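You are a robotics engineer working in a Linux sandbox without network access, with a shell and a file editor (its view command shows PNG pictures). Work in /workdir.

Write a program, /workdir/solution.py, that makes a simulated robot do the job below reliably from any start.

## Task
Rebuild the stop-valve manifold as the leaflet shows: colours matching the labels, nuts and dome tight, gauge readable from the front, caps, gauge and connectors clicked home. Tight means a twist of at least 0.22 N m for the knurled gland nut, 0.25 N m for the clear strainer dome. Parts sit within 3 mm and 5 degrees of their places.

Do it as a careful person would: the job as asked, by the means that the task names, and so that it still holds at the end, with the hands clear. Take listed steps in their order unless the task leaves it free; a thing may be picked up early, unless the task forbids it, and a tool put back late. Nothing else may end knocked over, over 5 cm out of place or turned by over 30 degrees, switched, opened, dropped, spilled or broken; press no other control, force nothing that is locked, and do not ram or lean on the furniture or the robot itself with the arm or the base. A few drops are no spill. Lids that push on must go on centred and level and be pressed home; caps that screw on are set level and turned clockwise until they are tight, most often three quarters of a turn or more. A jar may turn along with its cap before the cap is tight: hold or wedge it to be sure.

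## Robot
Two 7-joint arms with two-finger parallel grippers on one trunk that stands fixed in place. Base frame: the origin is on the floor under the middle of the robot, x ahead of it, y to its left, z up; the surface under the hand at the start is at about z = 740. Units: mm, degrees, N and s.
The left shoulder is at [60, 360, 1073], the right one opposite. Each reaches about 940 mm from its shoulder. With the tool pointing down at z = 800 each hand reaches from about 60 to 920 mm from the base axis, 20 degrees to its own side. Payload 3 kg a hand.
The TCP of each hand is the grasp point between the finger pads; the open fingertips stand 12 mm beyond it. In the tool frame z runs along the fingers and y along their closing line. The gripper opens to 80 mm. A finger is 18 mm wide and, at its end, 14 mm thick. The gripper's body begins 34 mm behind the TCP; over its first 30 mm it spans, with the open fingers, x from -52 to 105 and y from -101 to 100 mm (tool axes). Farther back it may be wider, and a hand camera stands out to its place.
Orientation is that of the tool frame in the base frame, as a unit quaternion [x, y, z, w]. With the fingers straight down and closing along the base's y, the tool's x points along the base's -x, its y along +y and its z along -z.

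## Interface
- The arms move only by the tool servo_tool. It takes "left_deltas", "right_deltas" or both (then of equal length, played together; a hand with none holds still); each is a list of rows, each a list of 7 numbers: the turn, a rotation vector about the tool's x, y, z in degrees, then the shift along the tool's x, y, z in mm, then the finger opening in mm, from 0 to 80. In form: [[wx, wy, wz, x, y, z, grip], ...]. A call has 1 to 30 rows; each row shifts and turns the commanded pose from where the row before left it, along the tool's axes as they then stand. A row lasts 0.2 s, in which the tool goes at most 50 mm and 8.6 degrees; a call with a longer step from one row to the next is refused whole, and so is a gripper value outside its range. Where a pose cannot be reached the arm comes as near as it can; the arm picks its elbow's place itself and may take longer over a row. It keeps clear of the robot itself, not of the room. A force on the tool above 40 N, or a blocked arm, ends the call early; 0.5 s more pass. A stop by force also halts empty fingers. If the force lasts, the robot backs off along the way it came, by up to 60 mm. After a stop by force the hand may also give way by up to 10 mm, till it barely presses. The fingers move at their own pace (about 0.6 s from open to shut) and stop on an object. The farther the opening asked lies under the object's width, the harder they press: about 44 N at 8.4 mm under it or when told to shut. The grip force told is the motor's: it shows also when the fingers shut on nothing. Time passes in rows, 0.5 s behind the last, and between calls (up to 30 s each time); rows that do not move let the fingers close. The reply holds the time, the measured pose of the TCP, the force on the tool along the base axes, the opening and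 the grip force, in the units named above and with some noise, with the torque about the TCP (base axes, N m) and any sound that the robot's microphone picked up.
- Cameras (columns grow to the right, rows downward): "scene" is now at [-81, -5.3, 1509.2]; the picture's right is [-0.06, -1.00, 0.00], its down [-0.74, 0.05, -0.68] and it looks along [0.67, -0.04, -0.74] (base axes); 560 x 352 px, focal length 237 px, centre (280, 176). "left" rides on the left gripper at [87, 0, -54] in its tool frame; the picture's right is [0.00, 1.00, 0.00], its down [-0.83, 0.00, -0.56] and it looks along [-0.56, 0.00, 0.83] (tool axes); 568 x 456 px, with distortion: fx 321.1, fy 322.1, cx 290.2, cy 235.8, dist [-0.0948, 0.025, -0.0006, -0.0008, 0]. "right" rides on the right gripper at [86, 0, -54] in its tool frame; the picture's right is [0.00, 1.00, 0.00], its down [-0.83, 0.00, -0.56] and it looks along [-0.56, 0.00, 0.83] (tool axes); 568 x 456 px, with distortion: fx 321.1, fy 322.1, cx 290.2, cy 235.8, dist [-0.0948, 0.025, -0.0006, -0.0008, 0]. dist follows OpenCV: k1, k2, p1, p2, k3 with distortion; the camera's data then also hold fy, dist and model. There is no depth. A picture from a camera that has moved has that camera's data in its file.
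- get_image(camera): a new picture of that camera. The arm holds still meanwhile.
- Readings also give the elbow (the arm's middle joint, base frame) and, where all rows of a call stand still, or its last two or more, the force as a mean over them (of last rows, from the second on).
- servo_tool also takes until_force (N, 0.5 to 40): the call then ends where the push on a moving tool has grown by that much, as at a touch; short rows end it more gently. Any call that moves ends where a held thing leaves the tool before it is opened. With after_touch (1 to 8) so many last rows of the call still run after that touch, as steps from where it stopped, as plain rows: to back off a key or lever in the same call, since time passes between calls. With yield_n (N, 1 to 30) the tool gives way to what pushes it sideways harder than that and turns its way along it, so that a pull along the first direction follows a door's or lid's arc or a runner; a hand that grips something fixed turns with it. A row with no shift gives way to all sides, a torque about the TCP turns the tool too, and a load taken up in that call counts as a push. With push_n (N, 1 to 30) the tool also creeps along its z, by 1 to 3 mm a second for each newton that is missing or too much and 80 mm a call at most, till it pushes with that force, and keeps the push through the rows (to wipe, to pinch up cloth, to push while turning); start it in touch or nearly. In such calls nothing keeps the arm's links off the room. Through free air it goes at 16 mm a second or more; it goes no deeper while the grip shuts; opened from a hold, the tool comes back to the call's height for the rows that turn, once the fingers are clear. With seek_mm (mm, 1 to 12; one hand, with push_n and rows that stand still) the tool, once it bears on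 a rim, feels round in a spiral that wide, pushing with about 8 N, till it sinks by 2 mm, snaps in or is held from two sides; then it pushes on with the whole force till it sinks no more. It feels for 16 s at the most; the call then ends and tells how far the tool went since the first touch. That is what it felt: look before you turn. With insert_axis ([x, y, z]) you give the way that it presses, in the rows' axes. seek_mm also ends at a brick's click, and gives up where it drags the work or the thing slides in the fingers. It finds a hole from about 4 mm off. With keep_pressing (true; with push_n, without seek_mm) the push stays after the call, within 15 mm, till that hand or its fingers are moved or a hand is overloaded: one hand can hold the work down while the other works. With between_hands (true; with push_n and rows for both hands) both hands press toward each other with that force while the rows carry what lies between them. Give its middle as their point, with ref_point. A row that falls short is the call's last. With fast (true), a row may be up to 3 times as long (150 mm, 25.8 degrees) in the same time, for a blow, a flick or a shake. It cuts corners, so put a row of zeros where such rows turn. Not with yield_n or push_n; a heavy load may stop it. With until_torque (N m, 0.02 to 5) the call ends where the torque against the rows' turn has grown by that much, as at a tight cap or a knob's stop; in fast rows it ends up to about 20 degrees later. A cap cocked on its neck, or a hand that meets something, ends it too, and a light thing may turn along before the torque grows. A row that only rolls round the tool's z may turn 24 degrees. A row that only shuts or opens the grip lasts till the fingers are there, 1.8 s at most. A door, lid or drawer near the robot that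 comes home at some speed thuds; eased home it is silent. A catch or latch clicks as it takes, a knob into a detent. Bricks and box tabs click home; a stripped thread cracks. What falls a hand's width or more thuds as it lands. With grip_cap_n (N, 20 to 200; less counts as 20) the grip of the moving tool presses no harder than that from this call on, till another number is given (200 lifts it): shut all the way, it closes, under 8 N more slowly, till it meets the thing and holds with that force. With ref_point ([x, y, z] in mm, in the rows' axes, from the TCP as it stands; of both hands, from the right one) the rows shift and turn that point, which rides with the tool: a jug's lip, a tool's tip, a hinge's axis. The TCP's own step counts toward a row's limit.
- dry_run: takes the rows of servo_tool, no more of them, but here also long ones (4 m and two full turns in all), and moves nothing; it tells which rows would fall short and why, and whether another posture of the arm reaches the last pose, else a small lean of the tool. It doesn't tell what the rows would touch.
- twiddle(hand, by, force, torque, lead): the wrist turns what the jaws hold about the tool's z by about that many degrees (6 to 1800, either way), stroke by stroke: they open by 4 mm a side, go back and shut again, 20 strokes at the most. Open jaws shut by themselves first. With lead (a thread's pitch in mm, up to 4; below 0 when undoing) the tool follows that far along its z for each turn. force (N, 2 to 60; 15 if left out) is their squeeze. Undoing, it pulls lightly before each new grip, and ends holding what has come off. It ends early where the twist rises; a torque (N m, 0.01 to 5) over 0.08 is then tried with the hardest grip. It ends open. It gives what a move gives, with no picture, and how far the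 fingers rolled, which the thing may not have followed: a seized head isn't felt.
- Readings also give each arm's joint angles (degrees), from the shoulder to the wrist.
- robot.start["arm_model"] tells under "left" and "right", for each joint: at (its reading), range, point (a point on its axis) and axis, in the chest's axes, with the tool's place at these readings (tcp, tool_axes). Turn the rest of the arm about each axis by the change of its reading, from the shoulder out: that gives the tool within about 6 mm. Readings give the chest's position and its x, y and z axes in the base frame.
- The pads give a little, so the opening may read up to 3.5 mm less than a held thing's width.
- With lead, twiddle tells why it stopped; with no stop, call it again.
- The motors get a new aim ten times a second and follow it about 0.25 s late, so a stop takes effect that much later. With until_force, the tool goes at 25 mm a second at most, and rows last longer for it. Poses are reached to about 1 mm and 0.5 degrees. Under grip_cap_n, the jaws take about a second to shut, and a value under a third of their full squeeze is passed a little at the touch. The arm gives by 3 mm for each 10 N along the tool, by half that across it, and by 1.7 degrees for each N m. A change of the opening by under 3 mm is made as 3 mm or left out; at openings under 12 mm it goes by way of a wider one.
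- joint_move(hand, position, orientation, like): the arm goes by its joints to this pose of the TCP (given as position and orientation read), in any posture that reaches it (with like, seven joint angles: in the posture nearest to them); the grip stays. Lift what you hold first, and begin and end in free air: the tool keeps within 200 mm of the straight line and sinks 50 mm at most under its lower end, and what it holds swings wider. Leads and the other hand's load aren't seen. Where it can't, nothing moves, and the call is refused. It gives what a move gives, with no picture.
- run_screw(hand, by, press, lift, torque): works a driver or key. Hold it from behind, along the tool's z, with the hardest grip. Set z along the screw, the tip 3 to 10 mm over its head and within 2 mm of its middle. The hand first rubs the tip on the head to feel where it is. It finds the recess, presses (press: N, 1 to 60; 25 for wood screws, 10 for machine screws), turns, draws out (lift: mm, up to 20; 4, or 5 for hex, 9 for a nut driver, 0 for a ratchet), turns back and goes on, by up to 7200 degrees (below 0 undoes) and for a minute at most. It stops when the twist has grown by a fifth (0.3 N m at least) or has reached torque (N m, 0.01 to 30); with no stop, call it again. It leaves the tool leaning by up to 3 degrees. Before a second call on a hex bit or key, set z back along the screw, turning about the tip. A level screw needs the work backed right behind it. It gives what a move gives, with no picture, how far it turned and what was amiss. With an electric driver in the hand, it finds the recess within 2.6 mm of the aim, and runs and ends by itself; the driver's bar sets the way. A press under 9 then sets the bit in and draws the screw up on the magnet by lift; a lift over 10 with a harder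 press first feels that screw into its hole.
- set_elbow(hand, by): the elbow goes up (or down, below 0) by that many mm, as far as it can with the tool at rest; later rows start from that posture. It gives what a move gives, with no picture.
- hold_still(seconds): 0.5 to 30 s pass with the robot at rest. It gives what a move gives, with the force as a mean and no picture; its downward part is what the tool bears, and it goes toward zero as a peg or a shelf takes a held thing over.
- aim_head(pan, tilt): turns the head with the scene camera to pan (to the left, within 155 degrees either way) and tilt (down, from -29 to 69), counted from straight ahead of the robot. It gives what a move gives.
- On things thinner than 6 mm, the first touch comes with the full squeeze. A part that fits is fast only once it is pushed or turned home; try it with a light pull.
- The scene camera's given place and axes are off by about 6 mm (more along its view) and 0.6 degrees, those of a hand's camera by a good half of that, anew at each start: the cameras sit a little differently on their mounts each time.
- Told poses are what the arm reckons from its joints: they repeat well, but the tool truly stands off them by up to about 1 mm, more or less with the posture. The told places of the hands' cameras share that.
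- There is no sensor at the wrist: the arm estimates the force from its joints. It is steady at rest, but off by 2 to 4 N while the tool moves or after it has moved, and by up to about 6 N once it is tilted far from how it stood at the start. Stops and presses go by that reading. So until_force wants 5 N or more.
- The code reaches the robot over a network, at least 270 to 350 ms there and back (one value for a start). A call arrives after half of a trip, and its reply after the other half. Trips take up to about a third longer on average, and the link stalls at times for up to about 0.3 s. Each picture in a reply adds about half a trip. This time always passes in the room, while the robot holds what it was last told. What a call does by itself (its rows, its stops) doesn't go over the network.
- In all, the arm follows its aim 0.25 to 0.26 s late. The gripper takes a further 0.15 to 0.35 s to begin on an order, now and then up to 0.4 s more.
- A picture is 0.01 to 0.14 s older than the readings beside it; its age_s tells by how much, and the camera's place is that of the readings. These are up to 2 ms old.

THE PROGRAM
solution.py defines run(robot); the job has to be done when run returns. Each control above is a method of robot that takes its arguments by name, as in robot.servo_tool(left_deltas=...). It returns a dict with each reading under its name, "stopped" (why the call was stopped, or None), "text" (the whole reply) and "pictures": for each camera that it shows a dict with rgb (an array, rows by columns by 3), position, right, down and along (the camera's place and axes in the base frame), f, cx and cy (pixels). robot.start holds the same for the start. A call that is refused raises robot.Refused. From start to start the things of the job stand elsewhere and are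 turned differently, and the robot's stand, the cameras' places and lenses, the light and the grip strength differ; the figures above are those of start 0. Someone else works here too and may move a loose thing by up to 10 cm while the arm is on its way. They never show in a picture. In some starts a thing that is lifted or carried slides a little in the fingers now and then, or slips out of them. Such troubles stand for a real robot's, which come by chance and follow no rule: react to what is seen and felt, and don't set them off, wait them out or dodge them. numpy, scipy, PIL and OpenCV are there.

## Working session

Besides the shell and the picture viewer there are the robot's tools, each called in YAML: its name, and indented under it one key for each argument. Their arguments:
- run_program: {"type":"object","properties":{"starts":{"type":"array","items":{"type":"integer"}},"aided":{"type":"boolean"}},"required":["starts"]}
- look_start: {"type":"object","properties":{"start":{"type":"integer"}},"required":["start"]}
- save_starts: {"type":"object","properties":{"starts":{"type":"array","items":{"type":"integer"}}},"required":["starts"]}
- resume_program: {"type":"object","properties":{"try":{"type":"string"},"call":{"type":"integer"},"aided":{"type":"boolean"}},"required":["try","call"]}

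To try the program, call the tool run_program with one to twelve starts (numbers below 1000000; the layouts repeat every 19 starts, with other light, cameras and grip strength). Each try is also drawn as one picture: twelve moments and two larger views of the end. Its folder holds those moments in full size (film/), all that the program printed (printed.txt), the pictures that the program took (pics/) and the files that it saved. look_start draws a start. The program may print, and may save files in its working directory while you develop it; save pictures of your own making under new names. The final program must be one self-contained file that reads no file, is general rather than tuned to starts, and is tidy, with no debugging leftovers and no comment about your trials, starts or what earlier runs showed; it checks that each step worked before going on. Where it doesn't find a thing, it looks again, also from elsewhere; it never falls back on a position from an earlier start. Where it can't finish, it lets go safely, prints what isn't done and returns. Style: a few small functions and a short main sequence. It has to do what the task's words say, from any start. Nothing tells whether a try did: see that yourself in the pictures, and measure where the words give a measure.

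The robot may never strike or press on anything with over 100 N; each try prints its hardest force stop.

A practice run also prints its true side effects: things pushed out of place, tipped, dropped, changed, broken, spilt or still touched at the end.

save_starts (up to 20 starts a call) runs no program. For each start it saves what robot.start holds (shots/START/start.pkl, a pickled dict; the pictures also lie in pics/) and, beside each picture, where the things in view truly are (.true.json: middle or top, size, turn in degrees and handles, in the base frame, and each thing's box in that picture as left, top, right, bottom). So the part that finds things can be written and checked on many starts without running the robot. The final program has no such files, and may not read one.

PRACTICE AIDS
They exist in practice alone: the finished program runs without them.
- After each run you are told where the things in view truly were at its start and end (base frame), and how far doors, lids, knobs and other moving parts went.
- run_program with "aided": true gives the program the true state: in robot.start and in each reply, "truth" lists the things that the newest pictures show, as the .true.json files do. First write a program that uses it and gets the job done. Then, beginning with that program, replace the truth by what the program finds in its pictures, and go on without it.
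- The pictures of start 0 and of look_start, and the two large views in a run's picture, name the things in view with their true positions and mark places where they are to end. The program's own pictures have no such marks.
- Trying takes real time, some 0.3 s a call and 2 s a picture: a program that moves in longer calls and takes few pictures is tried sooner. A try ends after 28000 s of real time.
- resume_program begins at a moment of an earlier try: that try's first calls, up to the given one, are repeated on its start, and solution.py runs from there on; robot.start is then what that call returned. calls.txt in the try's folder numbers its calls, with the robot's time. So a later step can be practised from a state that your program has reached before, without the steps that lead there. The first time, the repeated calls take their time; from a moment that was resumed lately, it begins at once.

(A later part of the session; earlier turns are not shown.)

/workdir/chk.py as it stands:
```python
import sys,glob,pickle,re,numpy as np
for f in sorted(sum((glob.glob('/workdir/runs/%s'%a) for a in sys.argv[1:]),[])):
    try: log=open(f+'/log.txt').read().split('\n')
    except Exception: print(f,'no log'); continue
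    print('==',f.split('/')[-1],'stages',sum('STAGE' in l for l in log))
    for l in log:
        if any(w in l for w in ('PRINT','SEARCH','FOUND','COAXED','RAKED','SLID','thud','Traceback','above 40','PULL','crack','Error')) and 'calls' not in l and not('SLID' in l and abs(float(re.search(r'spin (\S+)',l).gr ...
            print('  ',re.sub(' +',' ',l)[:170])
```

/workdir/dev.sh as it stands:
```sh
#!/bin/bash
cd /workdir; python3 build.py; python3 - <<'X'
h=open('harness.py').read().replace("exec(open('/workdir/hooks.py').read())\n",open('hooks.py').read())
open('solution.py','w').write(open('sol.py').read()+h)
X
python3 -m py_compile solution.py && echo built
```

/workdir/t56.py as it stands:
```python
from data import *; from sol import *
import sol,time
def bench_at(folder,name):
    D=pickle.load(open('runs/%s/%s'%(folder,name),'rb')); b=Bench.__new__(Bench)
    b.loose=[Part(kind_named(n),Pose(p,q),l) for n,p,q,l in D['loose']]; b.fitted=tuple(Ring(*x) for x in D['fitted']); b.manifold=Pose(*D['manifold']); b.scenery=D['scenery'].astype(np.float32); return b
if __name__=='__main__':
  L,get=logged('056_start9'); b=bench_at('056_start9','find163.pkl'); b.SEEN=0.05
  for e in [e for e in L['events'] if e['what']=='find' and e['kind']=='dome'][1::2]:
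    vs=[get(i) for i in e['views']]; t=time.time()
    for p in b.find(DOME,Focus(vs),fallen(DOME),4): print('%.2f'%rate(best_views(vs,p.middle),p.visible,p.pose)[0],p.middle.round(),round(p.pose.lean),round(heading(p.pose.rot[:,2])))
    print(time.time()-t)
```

```bash
cd /workdir && cat src/h_bench.py src/i_job.py
```

```text
# ---------------------------------------------------------------- what is known of the bench

def spaced(things, distance, place=np.asarray):
    """The things, without those that lie nearer than a distance to an earlier one."""
    kept = []
    for thing in things:
        kept += [thing] * all(norm(place(thing) - place(other)) >= distance for other in kept)
    return kept


class Bench:
    SEEN = 0.2  # the rating from which a thing counts as seen

    def __init__(self, robot):
        self.arms = Arm(robot, "left"), Arm(robot, "right")
        self.loose, self.fitted, self.scenery = [], (), painted([])
        self.manifold, self.shifted = None, False
        self.first_views, self.first_parts = [], []

    def sweep(self, near=410, far=700):
        """Pictures of the whole bench from above, in two rows by each hand."""
        views = {}
        for arm in self.arms:
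            arm.move(raised(arm.station, max(0, 1030 - arm.station[2])), within=8)
            arm.move(arm.rest, within=8)
        for arm in self.arms:
            arm.grip(80)
            views[arm] = []
            for x, y in [(near, y) for y in range(350, -1, -70)] + [(far, y) for y in range(0, 351, 70)]:
                arm.move(station_at((x, arm.side * y, 1030)), within=4)
                views[arm].append(arm.look())
            arm.move(arm.rest, within=8)
        return views

    def survey(self, by_arm):
        """Seats the cameras, then finds the manifold, its labels, the parts and the heights of all else."""
        for arm, views in by_arm.items():
            arm.mount, arm.white = calibrate(views), paper_white(views)
            for view in views:
                view.white = arm.white
        focus = Focus(sum(by_arm.values(), []))
        self.find_manifold(focus)
        self.steps = leaflet(read_labels(focus.views, self.manifold))
        kinds = [kind for kind, _ in self.steps]
        for kind in dict.fromkeys(kinds):
            found = self.find(kind, focus, [standing(kind)], kinds.count(kind))
            self.loose += found + [Part(kind, self.manifold, lost=True) for _ in range(kinds.count(kind) - len(found))]
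        self.chart(relief(focus.views), leaflets(focus.views, self.manifold.pos[0] + 145))
        self.first_views, self.first_parts = [view.without() for view in focus.views], [*map(replace, self.loose)]

    def chart(self, heights, boards):
        """Keeps the heights of what is neither manifold nor part, and where the table is bare."""
        self.bare = np.abs(heights - TABLE) < 6
        heights = filled(heights, heights > 0)
        heights[cv2.dilate(painted([self.manifold.apply(CASTING)]), disc(6)) + cv2.dilate(boards, disc(24)) > 0] = 0
        heights[(cv2.dilate(boards, np.ones((25, 71))) > 0) & (heights < TABLE + 45)] = 0
        for part in self.known():
            near = cv2.dilate(painted([part.points()]), disc(16)) > 0
            heights[near] = np.minimum(heights[near], TABLE + 21 * part.sunk)
        self.scenery = np.maximum(heights * (heights > TABLE + 10), boards)

    def known(self):
        return [part for part in self.loose if not part.lost]

    def space(self, *without):
        clouds = [self.manifold.apply(points) for points in (CASTING, shell(PORTS + self.fitted, 1.4))]
        return Space(painted(clouds + [part.points() for part in self.known() if part not in without]), self.scenery)

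    def clearings(self, part):
        """Three spots of bare table within both arms' reach, the roomiest first."""
        room = CELL * ndimage.distance_transform_edt(self.space(part).heights == 0)
        firm = ndimage.uniform_filter(self.bare.astype(float), 25) > 0.9
        spots = ground((380, 560, -140, 140), 20, TABLE).reshape(-1, 3)
        worth = np.minimum(room[cells_of(spots)], 100) * firm[cells_of(spots)] - norm(spots - part.middle, axis=1) / 30
        return spaced(spots[np.argsort(-worth)[:np.sum(worth > 0.5 * worth.max())]], 80)[:3]

    def park(self, but=None):
        """Brings the arms to rest in a good posture; one may stay out if its posture is good."""
        for arm in self.arms:
            if (arm is not but or arm.twisted) and norm(arm.station - arm.rest) > 10:
                arm.travel(arm.rest, self.space())
            if arm.twisted:
                arm.untwist()

    # ------------------------------------------------------------ the manifold

    def seat(self, kind, port):
        return self.manifold.outer(Pose(np.array([*port, kind.seat])))

    def rise(self, part, port):
        """How far a part sits above its seat; infinite if it is not on the port."""
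        offset = self.seat(part.kind, port).local(part.pose.pos)
        reach, lean = (8, 45) if part.kind.wall else (5, 12)
        return offset[2] if norm(offset[:2]) < reach and part.pose.lean < lean else np.inf

    def mouth(self, port):
        """The height of what stands highest on a port."""
        return max(ring.top for ring in PORTS + self.fitted if (ring.x, ring.y) == port)

    def find_manifold(self, focus):
        body, ways = PORTS + self.fitted, freedoms((8, 8, 2), (0, 0, 3))
        poses = focus.proposals(body, [Pose(TABLE * UP, turn([0, 0, yaw])) for yaw in range(-24, 25, 3)], 3)
        pose, rating = max((settle(best_views(focus.views, pose.pos), body, pose, ways) for pose in poses),
                           key=lambda pair: pair[1])
        if rating < 1.5 * self.SEEN:
            raise Trouble("the manifold was not found")
        self.manifold, self.shifted = pose, False

    def relocate(self, by_arm):
        self.find_manifold(Focus(sum(by_arm.values(), [])))

    def sight(self, port, views, cover=()):
        """Corrects the manifold's pose from near views of a port."""
        body = tuple(replace(ring, drawn=ring.drawn and np.hypot(ring.x - port[0], ring.y - port[1]) < 100)
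                     for ring in PORTS + self.fitted) + hiding(cover)
        pose, rating = settle(views, body, self.manifold, freedoms((5, 5, 2 * (len(views) > 1)), (0, 0, 0.7)), 6.5)
        if rating < 0.7 * self.SEEN:
            self.shifted = True
            raise Trouble("the manifold is not where it was seen")
        self.manifold = pose

    def seen_on(self, kind, port, views):
        """The pose in which views show a part on its port, or None."""
        body, rises = seated(kind, port), np.arange(-3, 25, 0.5)
        self.sight(port, views, body)
        seat = self.seat(kind, port)
        ratings = rate(views, body + hiding(PORTS + self.fitted), self.manifold, rises[:, None] * UP)
        pose, rating = seat.shifted(rises[ratings.argmax()] * UP), ratings.max()
        if kind.wall:
            pose, rating = max((pose, rating), cocked(views, seat), key=lambda pair: pair[1])
        return pose if rating > 1.4 * self.SEEN else None

    # ------------------------------------------------------------ finding parts

    def supported(self, part, space):
        """Whether a find rests on something and is not within a known thing."""
        points = part.points()
        heights, cells = points[:, 2], cells_of(points)
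        buried = np.mean((heights < np.maximum(space.things[cells], TABLE) - 4)[heights < part.middle[2]])
        return buried < 0.4 and np.min(heights - np.maximum(space.heights[cells], TABLE)) < 12

    def foreign(self, part, rating):
        """Whether a find is something else: the survey showed it as well, with all parts of its kind elsewhere."""
        away = [not other.lost and norm(other.middle - part.middle) > 30
                for other in self.first_parts if other.kind == part.kind]
        views = best_views(self.first_views, part.middle)
        return bool(away) and all(away) and rate(views, part.visible, part.pose)[0] > rating / 2

    def find(self, kind, focus, groups, count):
        """Up to so many parts of a kind, the best seen first; each group of poses is tried by itself."""
        found, space, square = [], self.space(), len(groups) == 1
        span = 20.5 if kind.tall and not square else 4.5
        floors = cv2.erode(space.things, disc(4)), np.maximum(cv2.dilate(space.heights, disc(16)), TABLE + 7 * square)
        for poses in groups:
            for pose in focus.proposals(Part(kind, poses[0]).visible, poses, count + 7, floors):
                part = Part(kind, pose, square=square)
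                views = best_views(focus.views, part.middle)
                part, rating = part.observed(views, span, (5, 3, 2, 1.5))
                seen = rating > self.SEEN and tints(views, part.visible, part.pose).min() > 0.07
                if seen and self.supported(part, space) and not self.foreign(part, rating):
                    found.append((rating * exactness(views, part.visible, part.pose), part))
        return spaced([part for _, part in sorted(found, key=lambda pair: -pair[0])], 12, lambda p: p.middle)[:count]

    def look_round(self, point):
        """Views of a point from several sides."""
        space, views = self.space(), []
        arm = max(self.arms, key=lambda arm: (len(arm.viewpoints(point, space)), arm.side * point[1]))
        for station in arm.viewpoints(point, space):
            self.park(arm)
            arm.travel(station, space)
            arm.grip(80)
            views.append(arm.look())
        return views

    def find_near(self, kind, port, point, earlier=()):
        """The pose of a part that lies round a point or on its port there, or None."""
        views = self.look_round(np.r_[point[:2], TABLE + 15])
        if len(views) < 2:
            return None
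        near_port = port and norm((self.seat(kind, port).pos - point)[:2]) < 60
        pose = near_port and self.seen_on(kind, port, views)
        focus = Focus(views, np.repeat(np.round(point[:2]), 2) + (-160, 160, -160, 160), earlier)
        return pose or next((part.pose for part in self.find(kind, focus, fallen(kind), 1)), None)

    def search(self, part, port):
        """Looks for a lost part round where it was last, then all over; by turns one look heeds only what is new."""
        near, far = (self.first_views, ()) if part.searches % 2 else ((), self.first_views)
        part.searches += 1
        pose = self.find_near(part.kind, port, part.middle, near)
        if not pose:
            self.park()
            for guess in self.find(part.kind, Focus(sum(self.sweep().values(), []), AREA, far), fallen(part.kind), 1):
                pose = self.find_near(part.kind, port, guess.middle) or guess.pose
        if pose:
            part.pose, part.lost, part.square = pose, False, False


# ---------------------------------------------------------------- handling a part

def approach(bench, part, grasp):
    """Comes down on a part, checking its place on the way."""
    arm, space, views = grasp.arm, bench.space(), []
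    bench.park(arm)
    part.lost = True
    arm.travel(raised(grasp.station(part), 110), space)
    arm.grip(grasp.opening)
    for rise, least in ((110, 0.75), (42, 0.4), (0, 0)):
        goal = raised(grasp.station(part), rise)
        if views and arm.go(goal, 12 if rise else 4, until_force=9):
            if rise or arm.station[2] - goal[2] > part.kind.height / 4:
                raise Trouble("the hand cannot come down on it")
            arm.go(raised(arm.station, 1.5))
        views.append(arm.look())
        seen, _ = part.observed(views, 6.5 if rise > 100 else 1.5)
        if seen.pose.rot[:, 2] @ part.pose.rot[:, 2] < 0.8:
            raise Trouble("it does not lie as it was seen")
        sureness = rate(views[-1:], seen.visible, seen.pose)[0] / bench.SEEN
        if sureness > (0.75 if rise else 1):
            part.pose = seen.pose
        elif sureness < least and not bench.space(part).hides(part.middle, views[-1].pos):
            raise Trouble("it is not where it was seen")


def pick(bench, part, grasp):
    arm = grasp.arm
    approach(bench, part, grasp)
    arm.grip(0)
    if not -2 < arm.gap + 1.1 - grasp.width < 2 + grasp.width / 13:
        raise Trouble(f"the fingers missed it and shut to {arm.gap:.0f} mm")
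    arm.load, arm.grasp, arm.held = part, grasp, grasp.held(part, arm.station)
    arm.clicked, part.searches = False, 0


def rake(bench, part, hook, end):
    """Draws the ring out of a corner, with the shut fingertips in its hole."""
    approach(bench, part, hook)
    start = hook.arm.station
    hook.arm.go(end.station(part), 4, until_force=10)
    part.pose, part.lost = part.pose.shifted(0.85 * (hook.arm.station - start)[:3]), False
    hook.arm.withdraw()


def in_hand(kind, held, view):
    """The pose of a held part to the tool, corrected if the view shows that it has slid or turned."""
    pose, slides = view.tool.outer(held), np.arange(-12, 3.1, 0.5)[:, None] * UP
    x, y, z = view.tool.rot.T
    ways = np.array([np.r_[3 * x, 0, 0, 0], np.r_[3 * z, 0, 0, 0], np.r_[0, 0, 0, 4 * y]])
    slide = slides[rate([view], kind.body, pose, slides).argmax()]
    slid = refine([view], kind.body, pose.shifted(slide), ways, (5, 3, 2))
    before, after = (rate([view], kind.body, pose)[0] for pose in (pose, slid))
    if after > max(Bench.SEEN, 1.25 * before):
        pose = slid
    elif before < Bench.SEEN / 2:
        raise Trouble("it sits askew in the fingers")
    if kind == WHEEL:
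        pose = Pose(pose.pos, refine([view], kind.body, pose, freedoms((2, 2, 0), (0, 0, 10)), (3, 2, 1.5)).rot)
    return view.tool.inner(read_dial([view], pose) if kind == GAUGE else pose)


def set_down(bench, arm):
    """Puts the held part on a clearing, upright if the wrist can do that."""
    part, space = arm.load, bench.space()
    _, station = cheapest(restings(arm.grasp, part.kind, arm.held, bench.clearings(part), space))
    if station is None:
        raise Trouble("there is no room to put it down")
    arm.travel(raised(station, 20), space)
    arm.go(raised(station, -2.5), 1.5, until_force=6)
    arm.withdraw()
    if part.pose.lean < 4:
        part.pose, part.lost, part.square = Pose(np.r_[part.pose.pos[:2], TABLE], part.pose.plumbed().rot), False, True


def facing(bench, arm, foot, yaw):
    """The station, at about a yaw, that stands the held part on a point, turned as it belongs on the manifold."""
    period = arm.load.kind.period
    spin = heading(tool_at(holding(arm.held, foot, yaw)).outer(arm.held).rot[:, 0]) - heading(bench.manifold.rot[:, 0])
    return holding(arm.held, foot, yaw - (wrap(spin, period) if period else 0))


def line_up(bench, arm, port):
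    """Brings the held part just over its port by sight. Returns the station that would seat it."""
    kind, space = arm.load.kind, bench.space()
    clear = bench.mouth(port) - kind.seat
    _, yaw = seating(arm.grasp, kind, arm.held, bench.seat(kind, port), space)
    if yaw is None:
        raise Trouble("the hand cannot bring it to its port")
    station = holding(arm.held, bench.seat(kind, port).pos, yaw)
    arm.travel(raised(station, clear + 70), space)
    views = [arm.look()]
    arm.move(raised(station, clear + 28), 20, until_force=12)
    views.append(arm.look())
    if not kind.wall:
        arm.held = in_hand(kind, arm.held, views[-1])
    bench.sight(port, [view.without(view.tool.outer(arm.held).apply(shell(kind.body, 6))) for view in views])
    station = facing(bench, arm, bench.seat(kind, port).pos, yaw)
    if abs(station[3] - yaw) > 8 and arm.strain(station, arm.grasp.opening, space) == np.inf:
        raise Trouble("it has turned in the fingers")
    for rise in (14, 5):
        arm.move(raised(station, clear + rise), 6)
    return station


def insert(bench, arm, port):
    """Lowers the held part into its port, feeling for the hole where it meets the rim."""
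    kind = arm.load.kind
    for _ in range(2):
        station = line_up(bench, arm, port)
        arm.sink(station, 6)
        for feel in ({}, {"seek_mm": 4}, {"seek_mm": 4}):
            if arm.station[2] - station[2] > kind.travel + 2.5:
                arm.servo([arm.STILL] * 8, push_n=10, insert_axis=(-arm.tool.rot[2]).tolist(), **feel)
        if arm.station[2] - station[2] < kind.travel + 3.5 or arm.clicked or arm.resists():
            return
    raise Trouble("it does not go into its port")


def press(bench, arm, port):
    """Presses the held part down its port, the gauge with its dial set right. Returns whether it clicked."""
    if not arm.clicked and arm.load.kind == GAUGE:
        arm.held = in_hand(GAUGE, arm.held, arm.look())
        arm.go(facing(bench, arm, arm.tool.outer(arm.held).pos, arm.station[3]), until_force=20)
    if not arm.clicked:
        arm.sink(raised(arm.station, bench.seat(arm.load.kind, port).pos[2] - arm.load.pose.pos[2]), 28)
    return arm.clicked


def screw(bench, arm, port):
    """Turns the held nut or dome on, stroke by stroke. Returns whether it came tight."""
    kind = arm.load.kind
    height, width = kind.grips[0]
    point = bench.seat(kind, port).pos + (height + 4.5) * UP
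    start = station_at(point, arm.middle_yaw(point) + 120)
    turned = stops = 0
    while turned < 1700:
        arm.grip(width + 10)
        arm.roll(start[3])
        arm.move(start, 5, within=1.5, until_force=12)
        arm.grip(0)
        if abs(arm.gap + 1.1 - width) > 2.5:
            raise Trouble("the fingers do not hold it")
        stops = stops + 1 if arm.roll(start[3] - 240, lead=2, until_torque=0.3 if turned > 1000 else 0.4) else 0
        turned += start[3] - arm.station[3]
        if stops >= (2 if turned > 1000 else 4):
            return True
    return False


def coax(bench, part, port):
    """Pushes down the ring that sticks on its neck; if it hangs on the rim, presses it level and slides it off."""
    space, seat = bench.space(part), bench.seat(SEAL, port)
    hung = part.pose.lean > 13 or bench.rise(part, port) > 13
    opening, top = 27 if hung else 2 * SEAL.wall, seat.pos + (SEAL.travel + SEAL.height + 12) * UP
    offset = (seat.pos - part.middle) * (1, 1, 0)
    way = unit(offset - 30 * part.pose.rot[:, 2] * (1, 1, 0))
    options = [(arm, station_at(top, yaw)) for arm in bench.arms for yaw in arm.yaws(top, heading(way) + 90, 20)]
    _, option = cheapest((arm.strain(station, opening, space) + 20 * abs(tool_at(station).rot[:, 0] @ way),
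                          (arm, station)) for arm, station in options)
    if not option:
        raise Stuck("no hand can push it down")
    arm, station = option
    bench.park(arm)
    part.lost = True
    arm.travel(raised(station, 30), space)
    arm.grip(opening)
    arm.sink(raised(station, -SEAL.travel), 8 if hung else 12)
    if hung:
        slide = [np.r_[0, 0, 0, 0.4 * way @ arm.tool.rot]] * int(min(norm(offset) + 3, 10) / 0.4)
        arm.servo([arm.STILL] * 5 + slide, push_n=8)
    arm.withdraw()
    inspect(bench, arm, part, port)


def inspect(bench, arm, part, port):
    """Looks where a part that was let go on its port has come to rest."""
    pose = bench.seen_on(part.kind, port, [arm.look()])
    if pose:
        part.pose, part.lost = pose, False


def secure(bench, arm, port, caught):
    """Drives home the held part that sits on its port, and lets go. Returns whether it is home."""
    part, kind = arm.load, arm.load.kind
    if kind.clicks or kind.screws:
        home = screw(bench, arm, port) if kind.screws else press(bench, arm, port) or caught
        arm.withdraw()
        return home
    arm.withdraw()
    inspect(bench, arm, part, port)
    return False


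# ---------------------------------------------------------------- the job

def free_hands(bench):
    """Puts down what a hand still holds after a trouble."""
    for arm in bench.arms:
        if arm.load:
            set_down(bench, arm)
        arm.release()


def look_over(bench, study):
    """Has pictures of the whole bench studied, from other places too if need be; returns whether that worked."""
    for rows in ((410, 700), (470, 650)):
        try:
            study(bench.sweep(*rows))
            return True
        except Trouble as trouble:
            print(trouble)
    return False


def take_stock(bench, kind, port):
    """Looks again for the manifold if it has moved, and for lost parts; more often for those of the kind wanted."""
    if bench.shifted:
        bench.park()
        if not look_over(bench, bench.relocate):
            raise Stuck("its port cannot be found")
    for part in bench.loose:
        if part.lost and part.searches < (part.SEARCHES if part.kind == kind else 1):
            bench.search(part, port if part.kind == kind else None)


def carry_out(bench, move, port):
    """Takes a part to a clearing or to its port. Returns whether it is home."""
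    arm, on_port = move.grasp.arm, bench.rise(move.part, port) < 25
    pick(bench, move.part, move.grasp)
    if on_port and arm.resists():
        return secure(bench, arm, port, caught=True)
    if not move.direct:
        set_down(bench, arm)
        return False
    insert(bench, arm, port)
    return secure(bench, arm, port, caught=False)


def advance(bench, kind, port):
    """Makes one move toward filling a port. Returns the part once it is home."""
    parts = [part for part in bench.loose if part.kind == kind]
    known = [part for part in parts if not part.lost]
    placed = [part for part in known if bench.rise(part, port) < 25]
    if placed and bench.rise(placed[0], port) < 3 and not (kind.clicks or kind.screws):
        return placed[0]
    if placed and kind.wall:
        return coax(bench, placed[0], port)
    move = plan(bench, placed or known, port)
    cornered = kind.wall and known and not placed and known[0].level and move.awkward and move.part in (None, known[0])
    hooks = cornered and raking(bench, known[0])
    if hooks:
        return rake(bench, known[0], *hooks)
    if move.part:
        return move.part if carry_out(bench, move, port) else None
    for part in parts:
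        part.lost = True
    hopeful = any(part.searches < part.SEARCHES for part in parts)
    raise (Trouble if hopeful else Stuck)("none is seen where a hand can take it")


def fit(bench, kind, port):
    """Does one step of the leaflet, recovering from troubles; returns whether its part is home."""
    for _ in range(22):
        try:
            free_hands(bench)
            take_stock(bench, kind, port)
            part = advance(bench, kind, port)
        except Trouble as trouble:
            print(f"{kind.name}: {trouble}")
            if isinstance(trouble, Stuck):
                break
            for arm in bench.arms:
                arm.shunned = np.vstack([arm.shunned, arm.goal])
            continue
        if part:
            bench.loose.remove(part)
            bench.fitted += seated(kind, port)
            return True
    return False


def stand_clear(bench):
    for _ in range(3):
        try:
            free_hands(bench)
            return bench.park()
        except Trouble as trouble:
            print(trouble)


def run(robot):
    bench = Bench(robot)
    if not look_over(bench, bench.survey):
        print("Not done: the whole job")
        return
    unfinished = set()
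    for kind, port in bench.steps:
        if bench.shifted or port in unfinished or not fit(bench, kind, port):
            unfinished.add(port)
            print(f"Not done: {kind.name}")
    stand_clear(bench)
```

```bash
cd /workdir && python3 chk.py '082_start407' | grep -v SLID; cat lg.sh; cat cont.sh; grep -n "red cap" runs/082_start407/log.txt | head -80
```

```text
== 082_start407 stages 23
   [64] PRINT LET GO red cartridge
   [65] PRINT red cartridge: it slipped out of the fingers
   [65] SEARCH red cartridge [731.3 65.9 863.4]
   [76] FOUND [728.5 183.7 751.6] lean 83 err [ 1.5 -1.3 -1.4] #31
   [82] PRINT red cartridge: the hand cannot come down on it
   [82] SEARCH red cartridge [728.6 183.1 751.5]
   [94] FOUND [727.8 183.4 751.6] lean 84 err [ 0.8 -1.6 -1.4] #38
   [108] SEARCH red cartridge [390.1 -30.6 750.5]
   [120] FOUND [385.4 -27.4 749.9] lean 89 err [-0.6 -0.4 -0.1] #46
   [142] PRINT red cartridge: it is not where it was seen
   [142] SEARCH red cartridge [390.4 49.9 766.8]
   [154] FOUND [399.2 49.3 749.7] lean 88 err [-0.8 -0.7 -0.3] #55
   [199] PRINT LET GO blue cartridge
   [200] PRINT blue cartridge: it slipped out of the fingers
   [200] SEARCH blue cartridge [510.9 11.8 837.3]
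   [213] FOUND [572.5 34.2 766. ] lean 0 err [ 0.5 -0.8 -1. ] #72
   [364] PRINT gland nut: it slipped out of the fingers
   [364] SEARCH gland nut [713.3 107.9 812.5]
   [375] FOUND [712.5 105. 746. ] lean 0 err [ 0.5 -1. -1. ] #102
   [513] servo_tool {} [642.2 -72.4 902.1] F [-1. -1.6 -0.2] gap 26.0 heard: thud
   [513] PRINT LET GO red cap
   [514] PRINT red cap: it slipped out of the fingers
   [514] SEARCH red cap [641.9 -72.2 894.3]
   [532] FOUND [590.8 -51.6 747. ] lean 9 err [ 0.8 0.4 -2. ] #136
   [547] SEARCH red cap [471.1 50.1 747.4]
   [560] FOUND [466.6 52.7 749.3] lean 90 err [-0.4 -1.3 0.3] #144
   [564] PRINT red cap: it is not where it was seen
   [564] SEARCH red cap [466.6 52.7 749.3]
   [580] FOUND [466.1 52.5 745.5] lean 0 err [-0.9 -1.5 -3.5] #150
   [589] PRINT red cap: the fingers missed it and shut to 14 mm
   [590] SEARCH red cap [467. 60. 740.9]
   [606] FOUND [465.9 52.8 749. ] lean 88 err [-0.1 -1.2 -0. ] #158
   [610] PRINT red cap: it is not where it was seen
   [610] SEARCH red cap [465.9 52.8 749. ]
   [627] FOUND [466.3 52.6 748.8] lean 87 err [ 0.3 -1.4 -0.2] #164
   [632] PRINT red cap: it does not lie as it was seen
   [632] SEARCH red cap [466.3 52.6 748.8]
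   [643] FOUND [466.2 52.3 749.1] lean 87 err [ 0.2 -1.7 0.1] #170
   [648] PRINT red cap: it is not where it was seen
   [648] SEARCH red cap [466.2 52.3 749.1]
   [661] FOUND [466. 52.4 749.8] lean 88 err [-0. -1.6 0.8] #176
   [664] PRINT red cap: it does not lie as it was seen
   [664] PRINT red cap: none is seen where a hand can take it
   [664] PRINT Not done: red cap
   [717] PRINT LET GO sealing ring
   [718] PRINT sealing ring: it slipped out of the fingers
   [718] SEARCH sealing ring [ 755.4 -221.1 868.8]
   [729] FOUND [ 756.1 -343. 743.4] lean 0 err [ 0.1 -0. -0.6] #195
   [781] PRINT dome: it slipped out of the fingers
   [781] SEARCH dome [747.1 81.4 881.5]
   [792] FOUND [610.3 88.5 766.2] lean 90 #215
   [807] SEARCH dome [490.3 29.7 769.2]
   [818] FOUND [487.3 31.3 765.8] lean 94 #223
   [892] PRINT LET GO gauge
   [893] PRINT gauge: it slipped out of the fingers
   [893] SEARCH gauge [ 649.4 -161.3 880.8]
   [904] FOUND [724.4 -44.8 778. ] lean 60 #239
   [907] PRINT gauge: it is not where it was seen
   [907] SEARCH gauge [724.4 -44.8 778. ]
   [974] NOT FOUND [724.4 -44.8 778. ] lean 60 err [-20.6 138.2 10. ] #269
   [974] PRINT gauge: none is seen where a hand can take it
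   [974] SEARCH gauge [724.4 -44.8 778. ]
   [1051] FOUND [ 748.2 -183.2 761.3] lean 99 err [ 3.2 -0.2 -6.7] #303
   [1072] PRINT gauge: it is not where it was seen
   [1072] SEARCH gauge [ 748.2 -183.2 761.3]
   [1138] NOT FOUND [ 748.2 -183.2 761.3] lean 99 err [ 3.2 -0.2 -6.7] #336
   [1138] PRINT gauge: none is seen where a hand can take it
   [1138] SEARCH gauge [ 748.2 -183.2 761.3]
   [1216] FOUND [ 763.4 -183.8 753.4] lean 50 err [ 18.4 -0.8 -14.6] #370
   [1237] PRINT gauge: it is not where it was seen
   [1237] SEARCH gauge [404.4 -43.3 761.2]
   [1248] FOUND [414.3 -43.4 759.5] lean 180 err [ 0.3 -0.4 -1.5] #380
   [1262] SEARCH gauge [409.6 31.5 759.5]
   [1281] FOUND [410.2 30.5 758.5] lean 90 err [ 0.2 -1.5 -1.5] #388
   [1309] PRINT gauge: the hand cannot bring it to its port
   [1368] PRINT LET GO connector
   [1369] PRINT connector: it slipped out of the fingers
   [1369] SEARCH connector [ 664. -166.7 884.4]
   [1380] FOUND [ 753.7 -173.8 752.5] lean 88 err [-0.3 0.2 1.5] #413
   [1390] servo_tool {} [ 758.9 -189.6 909.9] F [-0.9 -2.3 -0.2] gap 18.2 heard: thud
   [1390] PRINT LET GO connector
   [1391] PRINT connector: it slipped out of the fingers
   [1391] SEARCH connector [ 759.8 -188.6 882.7]
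   [1404] FOUND [ 775.3 -189.8 784.5] lean 0 err [ 0.3 -0.8 -0.5] #421
   [1424] PRINT connector: none is seen where a hand can take it
   [1424] SEARCH connector [ 753.7 -173.8 752.5]
   [1438] FOUND [ 754. -173.8 751.6] lean 90 err [0. 0.2 0.6] #431
   [1438] PRINT connector: none is seen where a hand can take it
   [1438] SEARCH connector [ 754. -173.8 751.6]
   [1449] FOUND [ 924.4 -241.7 800.4] lean 92 err [170.4 -67.7 49.4] #436
   [1449] PRINT connector: none is seen where a hand can take it
   [1449] SEARCH connector [ 924.4 -241.7 800.4]
   [1509] NOT FOUND [ 924.4 -241.7 800.4] lean 92 err [170.4 -67.7 49.4] #462
   [1509] PRINT connector: none is seen where a hand can take it
   [1509] SEARCH connector [ 924.4 -241.7 800.4]
   [1570] NOT FOUND [ 924.4 -241.7 800.4] lean 92 err [170.4 -67.7 49.4] #488
   [1570] PRINT connector: none is seen where a hand can take it
   [1570] SEARCH connector [ 924.4 -241.7 800.4]
   [1576] FOUND [1000.9 -317.4 770.8] lean 89 err [ 246.9 -143.4 19.8] #490
   [1576] PRINT connector: none is seen where a hand can take it
   [1576] PRINT Not done: connector
#!/bin/bash
# lg.sh folder from to : compact log
sed -n "/$2/,/${3:-zzzz}/p" /workdir/runs/$1/log.txt | grep -v "stroke [0-9]* \[.*\] $\|until_torque\|TOUCH$" | sed -e 's/  */ /g' -e 's/; the commanded.*//' -e 's/it sank and bears.*/OK/' -e 's/stopped in row [0-9]* ([a-z]* hand)//' -e 's/the [a-z]* tool went since the first touch/went/' -e "s/servo_tool //" -e 's/clicked //' | cut -c1-${W:-175}
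#!/bin/bash
# cont.sh folder call [steps] : dev build that goes on from a logged state
cd /workdir; ./dev.sh >/dev/null; cat exphead.py >> solution.py
cat >> solution.py <<Y
def _run(robot):
    b=load_bench(robot,'$1',$2); _S['tag']='x'
    for kind,port in b.steps[b.step:][:${3:-99}]:
        if not fit(b,kind,port): print('Not done',kind.name)
    stand_clear(b)
Y
python3 -m py_compile solution.py && echo built
202:[502] PLAN red cap (0, 0) [540.3  -5.6 740. ] lean 0 right yaw 30 tilt 0 h 12 c3  t=1091 cpu 0s J3 [-52, 118]
208:[513] PRINT LET GO red cap
209:[514] PRINT red cap: it slipped out of the fingers
210:[514] SEARCH red cap [641.9 -72.2 894.3]
214:[532] PLAN red cap (0, 0) [591.4 -50.7 740.6] lean 9 left yaw -127 tilt -40 BANK h 12 c25 STAGE t=1164 cpu 1s J3 [-52, 143]
221:[547] SEARCH red cap [471.1  50.1 747.4]
226:[560] PLAN red cap (0, 0) [460.4  51.2 749.3] lean 90 left yaw 14 tilt -55 h 12 c20 STAGE t=1230 cpu 5s J3 [62, 51]
228:[564] PRINT red cap: it is not where it was seen
229:[564] SEARCH red cap [466.6  52.7 749.3]
233:[580] PLAN red cap (0, 0) [466.1  52.5 739.1] lean 0 right yaw 90 tilt 0 h 12 c3  t=1298 cpu 1s J3 [58, 51]
237:[589] PRINT red cap: the fingers missed it and shut to 14 mm
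238:[590] SEARCH red cap [467.   60.  740.9]
242:[606] PLAN red cap (0, 0) [472.3  52.6 748.7] lean 88 right yaw 178 tilt -50 h 12 c20 STAGE t=1372 cpu 4s J3 [54, 51]
244:[610] PRINT red cap: it is not where it was seen
245:[610] SEARCH red cap [465.9  52.8 749. ]
249:[627] PLAN red cap (0, 0) [472.7  52.4 748.5] lean 87 left yaw -2 tilt 30 h 12 c21 STAGE t=1442 cpu 4s J3 [51, 51]
251:[632] PRINT red cap: it does not lie as it was seen
252:[632] SEARCH red cap [466.3  52.6 748.8]
256:[643] PLAN red cap (0, 0) [472.7  52.1 748.7] lean 87 left yaw -182 tilt -55 h 12 c20 STAGE t=1481 cpu 4s J3 [32, 51]
258:[648] PRINT red cap: it is not where it was seen
259:[648] SEARCH red cap [466.2  52.3 749.1]
263:[661] PLAN red cap (0, 0) [472.4  52.2 749.5] lean 88 right yaw -1 tilt 25 h 12 c21 STAGE t=1518 cpu 3s J3 [11, 51]
265:[664] PRINT red cap: it does not lie as it was seen
267:[664] PRINT red cap: none is seen where a hand can take it
268:[664] PRINT Not done: red cap
```

```bash
cd /workdir && cat harness.py hooks.py drops.py u11.py u22.py
```

```text
# ======== development harness
import pickle as _pk, time as _time, traceback as _tb
np.set_printoptions(precision=1, suppress=True, linewidth=200)
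_LOG = open('log.txt', 'w'); _VIEWS = []; _S = dict(tag='', truth=[], calls=0, clock=0)
def _log(*a): print('[%d]' % _S['calls'], *a, file=_LOG, flush=True)
def _ang(p): return np.array([np.degrees(np.arcsin(p.rot[0, 2])), np.degrees(np.arcsin(p.rot[1, 2]))])
class _Robot:
    def __init__(self, robot): self._r = robot; self.start = robot.start; self.Refused = robot.Refused
    def __getattr__(self, name):
        def f(**k):
            r = getattr(self._r, name)(**k); _S['calls'] += 1; _S['clock'] = r.get('clock', _S['clock'])
            if r.get('truth'): _S['truth'] = r['truth']
            extra = [l for l in r['text'].split('\n') if any(w in l for w in ('heard', 'stopped', 'rolled', 'first touch', 'seek', 'felt'))]
            if extra and name != 'dry_run':
                h = k.get('hand') or ('left' if 'left_deltas' in k else 'right')
                _log('   ', name, {a: b for a, b in k.items() if 'deltas' not in a and a != 'insert_axis'}, np.array(r[h + '_position']), 'F', np.array(r[h + '_force']), 'gap', r[h + '_finger_gap'], ' | '.join(extra).replace('the force on the tool changed by as much as was asked', 'TOUCH').replace("; the commanded pose now lies on the row's line, as far along as the tool got", '')[:260])
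            return r
        return f
def _wrap(name, after=None, before=None, owner=None):
    owner = owner or globals(); get = (lambda: owner[name]) if isinstance(owner, dict) else (lambda: getattr(owner, name)); f = get()
    def g(*a, **k):
        pre = before(*a, **k) if before else None
        r = f(*a, **k)
        if after: after(r, pre, *a, **k)
        return r
    if isinstance(owner, dict): owner[name] = g
    else: setattr(owner, name, g)
def _look(v, pre, arm):
    _VIEWS.append(dict(tag=_S['tag'], call=_S['calls'], hand=arm.hand, tool=(v.tool.pos, v.tool.rot), gap=v.gap, mount=arm.mount, white=arm.white, truth=_S['truth'], pic={k: x for k, x in v.picture.items() if k != 'rgb'}))
    v.number = len(_VIEWS) - 1
_EV = []
def _ev(what, views, **k): _EV.append(dict(what=what, views=[getattr(v, 'number', -1) for v in views], **k))
def _truth(part):
    c = [t for t in _S['truth'] if part.kind.name.split()[-1] in t['name']]
    if not c: return ''
    t = min(c, key=lambda t: norm(t['centre'][:2] - part.middle[:2])); return 'err %s' % (part.middle - t['centre'])
exec(open('/workdir/hooks.py').read())
_run = run
def run(robot):
    t = _time.time()
    try: _run(_Robot(robot))
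    except Exception: _log(_tb.format_exc()); print(_tb.format_exc()[-500:])
    _pk.dump(dict(views=_VIEWS, events=_EV), open('views.pkl', 'wb')); print('calls', _S['calls'], 'clock', _S['clock'], 'real', round(_time.time() - t))
def _p(r, pre, bench, parts, port):
    if not r.part: return _log('PLAN none', len(parts))
    part, g, direct = r.part, r.grasp, r.direct; kind = part.kind; _S['tag'] = kind.name
    _log('PLAN', kind.name, port, part.pose.pos, 'lean %.0f' % part.pose.lean, g.arm.hand, 'yaw %.0f tilt %.0f%s h %.0f c%.0f' % (g.yaw, g.tilt, ' BANK' * bool(g.bank) + ' ENDWISE' * g.endwise, g.height, r.cost), '' if direct else 'STAGE', 't=%.0f cpu %.0fs J3 %s' % (_S['clock'], _time.process_time() - pre, [round(a.joints[2]) for a in bench.arms]))
_wrap('plan', _p, lambda *a: _time.process_time())
def _o(r, pre, part, views, *a, **k):
    if _S['tag'] and a:
        s = r[0]
        _log('  seen #%d' % views[-1].number, s.pose.pos, 'lean %.0f spin %.0f' % (s.pose.lean, heading(s.pose.rot[:, 0])), 'rate %.2f last %.2f' % (r[1], rate(views[-1:], s.visible, s.pose)[0]), _truth(s))
        _ev('observe', views, kind=s.kind.name, pose=(s.pose.pos, s.pose.rot))
    elif _S.get('searching'): _S['cands'].append((r[1], r[0]))
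_wrap('observed', _o, owner=Part)
_wrap('pick', lambda r, pre, b, part, g: _log('  held', g.arm.held.pos, _ang(g.arm.held), 'gap', g.arm.gap, 'J', [round(j) for j in g.arm.joints]))
def _ih(r, pre, kind, held, view):
    _log('  inhand #%d' % view.number, 'r %.2f' % rate([view], kind.body, view.tool.outer(held))[0], '' if norm(r.pos - held.pos) + norm(r.rot - held.rot) < 1e-4 else 'SLID %s %s spin %.0f r %.2f' % (r.apply(kind.middle) - held.apply(kind.middle), _ang(r) - _ang(held), heading((held.rot.T @ r.rot)[:, 0]), rate([view], kind.body, view.tool.outer(r))[0]))
    _ev('inhand', [view], kind=kind.name, pose=(held.pos, held.rot))
_wrap('in_hand', _ih)
_wrap('settle', lambda r, *a, **k: _S.update(rating=r[1]))
def _sp(r, pre, bench, port, views, cover=()):
    m = bench.manifold
    _log('  port', m.apply((*port, 0)), 'moved', m.apply((*port, 0)) - pre.apply((*port, 0)), 'yaw %.2f rate %.2f' % (heading(m.rot[:, 0]), _S['rating']))
_wrap('sight', _sp, lambda b, *a: b.manifold, owner=Bench)
_wrap('sink', lambda r, pre, arm, st, f: _log('  sink', f, 'short %.1f' % (arm.station[2] - st[2]), 'side', (arm.station - st)[:2], 'yaw %.0f tilt %.1f' % tuple(arm.station[3:5])), owner=Arm)
_wrap('look', _look, owner=Arm)
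def _in(r, pre, bench, kind, port, views):
    rises = np.arange(-3, 25, 0.5); x = rate(views, seated(kind, port) + hiding(PORTS + bench.fitted), bench.manifold, rises[:, None] * UP)
    seat = bench.seat(kind, port); extra = ''
    if kind == GAUGE: extra = 'dial %.1f' % wrap(heading(read_dial(views, seat).rot[:, 0]) - heading(seat.rot[:, 0]))
    _log('  INSPECT #%d' % (len(_VIEWS) - 1), kind.name, 'rise %.1f rate %.2f' % (rises[x.argmax()], x.max()), 'clicked', [a.clicked for a in bench.arms], _truth(Part(kind, seat)), extra)
    _ev('inspect', views, kind=kind.name, port=port, fitted=[tuple(vars(g).values()) for g in bench.fitted], pose=(bench.manifold.pos, bench.manifold.rot))
_wrap('seen_on', _in, owner=Bench)
def _sb(bench, part, port): _log('SEARCH', part.kind.name, part.middle); _S.update(tag='', searching=True, cands=[])
def _sa(r, pre, bench, part, port):
    _S['searching'] = False
    _log('FOUND' if not part.lost else 'NOT FOUND', part.middle, 'lean %.0f' % part.pose.lean, _truth(part), '#%d' % (len(_VIEWS) - 1))
    _log('   truth', [(t['centre'], t['tilt']) for t in _S['truth'] if part.kind.name.split()[-1] in t['name']])
_wrap('search', _sa, _sb, owner=Bench)
def _f(r, pre, bench, kind, focus, groups, count):
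    if _S.get('searching'):
        _log('   cands', *['%.2f %s L%.0f;' % (x, p.middle.round(), p.pose.lean) for x, p in sorted(_S['cands'], key=lambda c: -c[0])[:5]]); _S['cands'] = []
        _ev('find', focus.views, kind=kind.name, area=focus.area); _pk.dump(dict(loose=[(p.kind.name, p.pose.pos, p.pose.rot, p.lost) for p in bench.loose], fitted=[tuple(vars(g).values()) for g in bench.fitted], manifold=(bench.manifold.pos, bench.manifold.rot), scenery=bench.scenery.astype(np.float16)), open('find%d.pkl' % len(_VIEWS), 'wb'))
_wrap('find', _f, owner=Bench)
_wrap('survey', lambda r, pre, b, v: _log('SURVEY', len(b.known()), b.manifold.pos), owner=Bench)
_wrap('set_down', lambda r, pre, b, arm: _log('  SET DOWN', pre.middle, 'lean %.0f' % pre.pose.lean, 'lost', pre.lost, arm.station), lambda b, arm: arm.load)
def _r(r, pre, arm, yaw, lead=0.0, **k):
    if lead: _log('  stroke %.0f' % (pre - arm.station[3]), arm.station[:3], 'STOP' if r else '')
_wrap('roll', _r, lambda arm, *a, **k: arm.station[3], owner=Arm)
_wrap('rake', lambda r, pre, b, part, h, e: _log('  RAKED', part.middle, h.yaw, h.tilt, e.aside))
_wrap('resists', lambda r, pre, arm: _log('  PULL', r), owner=Arm)
_wrap('untwist', lambda r, pre, arm: _log('  untwist', pre, arm.joints), lambda arm: arm.joints, owner=Arm)
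_print = print
def print(*a, **k):
    _print(*a, **k)
    if 'file' not in k: _print('[%d] PRINT' % _S['calls'], *a, file=_LOG, flush=True)

def _dump(bench, kind, port):
    if not _S.get('scenery'): _S['scenery'] = 1; _pk.dump((bench.scenery.astype(np.float16), np.packbits(bench.bare)), open('scenery.pkl', 'wb'))
    _S.setdefault('states', {})[_S['calls']] = dict(loose=[(p.kind.name, p.pose.pos, p.pose.rot, p.lost, p.square, p.searches) for p in bench.loose], fitted=[tuple(vars(g).values()) for g in bench.fitted], manifold=(bench.manifold.pos, bench.manifold.rot), shifted=bench.shifted, steps=[(k.name, p) for k, p in bench.steps], step=bench.steps.index((kind, port)), arms=[dict(mount=a.mount, white=a.white, opening=a.opening, shunned=a.shunned, goal=a.goal, station=a.station) for a in bench.arms])
    _pk.dump(_S['states'], open('states.pkl', 'wb'))
_wrap('take_stock', None, _dump)
_wrap('coax', lambda r, pre, b, part, port: _log('  COAXED', pre, part.middle, 'lean %.0f' % part.pose.lean, part.lost), lambda b, part, port: (part.middle, round(part.pose.lean)))

# ---- practice only: let go of some parts on the way, to exercise the recovery
import os as _os
_RNG = np.random.default_rng(int.from_bytes(_os.urandom(4), 'little')); _DROP = dict(left=None, seen=set())
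_P = dict(cartridge=.3, nut=.4, handwheel=.25, cap=.3, ring=.5, strainer=.6, dome=.9, gauge=.7, connector=.3)
_travel0, _servo0 = Arm.travel, Arm.servo
def _travel(arm, goal, space):
    _DROP['left'] = None
    if arm.load and id(arm.load) not in _DROP['seen']:
        _DROP['seen'].add(id(arm.load))
        if _RNG.random() < _P[arm.load.kind.name.split()[-1]]:
            _DROP['left'] = 2 + int(_RNG.random() * (4 + 0.8 * norm((goal - arm.station)[:2]) / 25))
    try: return _travel0(arm, goal, space)
    finally: _DROP['left'] = None
def _servo(arm, rows, **options):
    k = _DROP['left']
    if k is None or not arm.load or k >= len(rows):
        if k is not None: _DROP['left'] -= len(rows)
        return _servo0(arm, rows, **options)
    _DROP['left'] = None; wide = min(80, arm.gap + 8)
    arm.call('servo_tool', **{arm.hand + '_deltas': [[*map(float, r), wide if i >= k - 2 else 0] for i, r in enumerate(rows[:k + 2])] + [[0] * 6 + [wide]] * 2})
    _log('PRINT LET GO', arm.load.kind.name)
    return _servo0(arm, [arm.STILL])
Arm.travel, Arm.servo = _travel, _servo
import sys,glob,cv2,numpy as np
from data import sheet
f=sys.argv[1]; fs=[g for g in sorted(glob.glob('/workdir/runs/%s/pics/*.png'%f),key=lambda f:int(f.split('/')[-1].split('_')[0])) if not g.split('/')[-1].startswith('000')]
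ims=[]
for i in map(int,sys.argv[2:]):
    im=cv2.imread(fs[i]); im=(255*(im/255)**.8).astype(np.uint8); im=cv2.resize(im,(426,342),interpolation=cv2.INTER_AREA); cv2.putText(im,'#%d'%i,(4,14),0,.5,(0,255,255)); ims.append(im)
sheet(ims,min(3,len(ims)))
"""u22 folder kind nth x y : the candidates near a point in a logged search, with the reasons"""
from t56 import *
import sys
f=sys.argv[1]; L,get=logged(f); at=np.array(sys.argv[4:6],float)
for e in [[e for e in L['events'] if e['what']=='find' and e['kind']==sys.argv[2]][int(n)] for n in sys.argv[3].split(',')]:
    kind=kind_named(e['kind']); b=bench_at(f,'find%d.pkl'%(max(e['views'])+1))
    S=pickle.load(open('runs/%s/states.pkl'%f,'rb')); b.first_parts=[Part(kind_named(n),Pose(p,q),l) for n,p,q,l,*_ in S[min(S)]['loose']]; b.first_views=[get(i) for i in range(24)]
    vs=[get(i) for i in e['views']]; F=Focus(vs,np.repeat(at,2)+(-60,60,-60,60)); print(e['views'][0],len(vs))
    for poses in fallen(kind):
        for pose in F.proposals(Part(kind,poses[0]).visible,poses,1):
            p=Part(kind,pose,square=False); v=best_views(vs,p.middle); p,r=p.observed(v,20.5,(5,3,2,1.5))
            if r>0.12:
                print('  ',p.middle.round(),'L%.0f r %.2f'%(p.pose.lean,r),'tints',tints(v,p.visible,p.pose).ravel().round(2),'supp',b.supported(p,b.space()),'foreign',b.foreign(p,r),'exact %.2f'%exactness(v,p.visible,p.pose))
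                for w in v[:3]: print('      ',w.number,' '.join('%s %s'%(c,np.median(sample(w.shades,w.project(p.pose.apply(s))),0).astype(float).round(2)) for c,s in skin(p.visible,p.pose.local(w.pos)).items()))
```

```bash
cd /workdir && sed -n 221,268p runs/082_start407/log.txt | cut -c1-220; python3 u11.py 082_start407 145 159 165 166 171 177
```

```text
[547] SEARCH red cap [471.1  50.1 747.4]
[552]   untwist [37.6, -61.7, -56.0, 147.6, -47.5, 81.9, 11.0] [-30.1, -31.6, 0.7, 151.2, 0.2, 60.3, -29.4]
[560]    cands 0.53 [466.  52. 746.] L7; 0.53 [467.  53. 749.] L90; 0.50 [466.  52. 746.] L8; 0.41 [466.  53. 750.] L91; 0.15 [ 633. -106.  764.] L0;
[560] FOUND [466.6  52.7 749.3] lean 90 err [-0.4 -1.3  0.3] #144
[560]    truth [([467.0, 54.0, 749.0], 90), ([511.0, -55.0, 747.0], 0), ([521.0, -105.0, 747.0], 0)]
[560] PLAN red cap (0, 0) [460.4  51.2 749.3] lean 90 left yaw 14 tilt -55 h 12 c20 STAGE t=1230 cpu 5s J3 [62, 51]
[564]   seen #145 [463.1  52.4 749.9] lean 95 spin -166 rate 0.00 last 0.00 err [ 2.3 -0.2  0.4]
[564] PRINT red cap: it is not where it was seen
[564] SEARCH red cap [466.6  52.7 749.3]
[580]    cands 0.52 [466.  53. 746.] L0; 0.48 [466.  53. 745.] L0; 0.40 [466.  53. 750.] L87; 0.30 [467.  53. 749.] L87; 0.12 [615. -97. 742.] L0;
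[580] FOUND [466.1  52.5 745.5] lean 0 err [-0.9 -1.5 -3.5] #150
[580]    truth [([467.0, 54.0, 749.0], 90), ([511.0, -55.0, 747.0], 0), ([521.0, -105.0, 747.0], 0)]
[580] PLAN red cap (0, 0) [466.1  52.5 739.1] lean 0 right yaw 90 tilt 0 h 12 c3  t=1298 cpu 1s J3 [58, 51]
[584]   seen #151 [466.2  55.  739.1] lean 0 spin -0 rate 0.37 last 0.37 err [-0.8  1.  -3.5]
[586]   seen #152 [466.   55.4 738.6] lean 0 spin 0 rate 0.40 last 0.35 err [-1.   1.4 -4. ]
[588]   seen #153 [467.   60.  734.4] lean 0 spin 0 rate 0.43 last 0.33 err [ 0.   6.  -8.1]
[589] PRINT red cap: the fingers missed it and shut to 14 mm
[590] SEARCH red cap [467.   60.  740.9]
[606]    cands 0.56 [466.  52. 746.] L8; 0.53 [466.  53. 749.] L88; 0.53 [465.  53. 749.] L88; 0.51 [466.  52. 746.] L7; 0.14 [ 631. -102.  765.] L0;
[606] FOUND [465.9  52.8 749. ] lean 88 err [-0.1 -1.2 -0. ] #158
[606]    truth [([466.0, 54.0, 749.0], 90), ([511.0, -55.0, 747.0], 0), ([521.0, -105.0, 747.0], 0)]
[606] PLAN red cap (0, 0) [472.3  52.6 748.7] lean 88 right yaw 178 tilt -50 h 12 c20 STAGE t=1372 cpu 4s J3 [54, 51]
[610]   seen #159 [468.1  53.4 749.2] lean 91 spin 0 rate 0.00 last 0.00 err [-4.3 -0.5  0.1]
[610] PRINT red cap: it is not where it was seen
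[610] SEARCH red cap [465.9  52.8 749. ]
[627]    cands 0.52 [466.  53. 749.] L87; 0.52 [466.  52. 747.] L0; 0.49 [466.  53. 749.] L87; 0.47 [466.  52. 746.] L0; 0.12 [512. -56. 745.] L7;
[627] FOUND [466.3  52.6 748.8] lean 87 err [ 0.3 -1.4 -0.2] #164
[627]    truth [([466.0, 54.0, 749.0], 90), ([511.0, -55.0, 747.0], 0), ([521.0, -105.0, 747.0], 0)]
[627] PLAN red cap (0, 0) [472.7  52.4 748.5] lean 87 left yaw -2 tilt 30 h 12 c21 STAGE t=1442 cpu 4s J3 [51, 51]
[632]   seen #165 [458.3  52.6 748.9] lean 89 spin 4 rate 0.65 last 0.66 err [-1.2 -1.5 -0.1]
[632] PRINT red cap: it does not lie as it was seen
[632] SEARCH red cap [466.3  52.6 748.8]
[643]    cands 0.54 [466.  52. 746.] L7; 0.51 [466.  52. 746.] L7; 0.51 [466.  52. 749.] L87; 0.50 [466.  52. 749.] L87; 0.17 [ 633. -107.  763.] L0;
[643] FOUND [466.2  52.3 749.1] lean 87 err [ 0.2 -1.7  0.1] #170
[643]    truth [([466.0, 54.0, 749.0], 90), ([511.0, -55.0, 747.0], 0), ([521.0, -105.0, 747.0], 0)]
[643] PLAN red cap (0, 0) [472.7  52.1 748.7] lean 87 left yaw -182 tilt -55 h 12 c20 STAGE t=1481 cpu 4s J3 [32, 51]
[648]   seen #171 [471.   53.  748.9] lean 88 spin 178 rate 0.12 last 0.12 err [-1.5 -0.8  0.1]
[648] PRINT red cap: it is not where it was seen
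[648] SEARCH red cap [466.2  52.3 749.1]
[661]    cands 0.55 [466.  52. 746.] L8; 0.54 [466.  52. 750.] L88; 0.51 [466.  52. 747.] L7; 0.51 [466.  52. 750.] L87; 0.18 [ 612. -105.  749.] L87;
[661] FOUND [466.   52.4 749.8] lean 88 err [-0.  -1.6  0.8] #176
[661]    truth [([466.0, 54.0, 749.0], 90), ([511.0, -55.0, 747.0], 0), ([521.0, -105.0, 747.0], 0)]
[661] PLAN red cap (0, 0) [472.4  52.2 749.5] lean 88 right yaw -1 tilt 25 h 12 c21 STAGE t=1518 cpu 3s J3 [11, 51]
[664]   seen #177 [458.6  53.2 749.7] lean 88 spin 2 rate 0.65 last 0.67 err [-1.  -0.9  0.9]
[664] PRINT red cap: it does not lie as it was seen
[664] PLAN none 0
[664] PRINT red cap: none is seen where a hand can take it
[664] PRINT Not done: red cap
```

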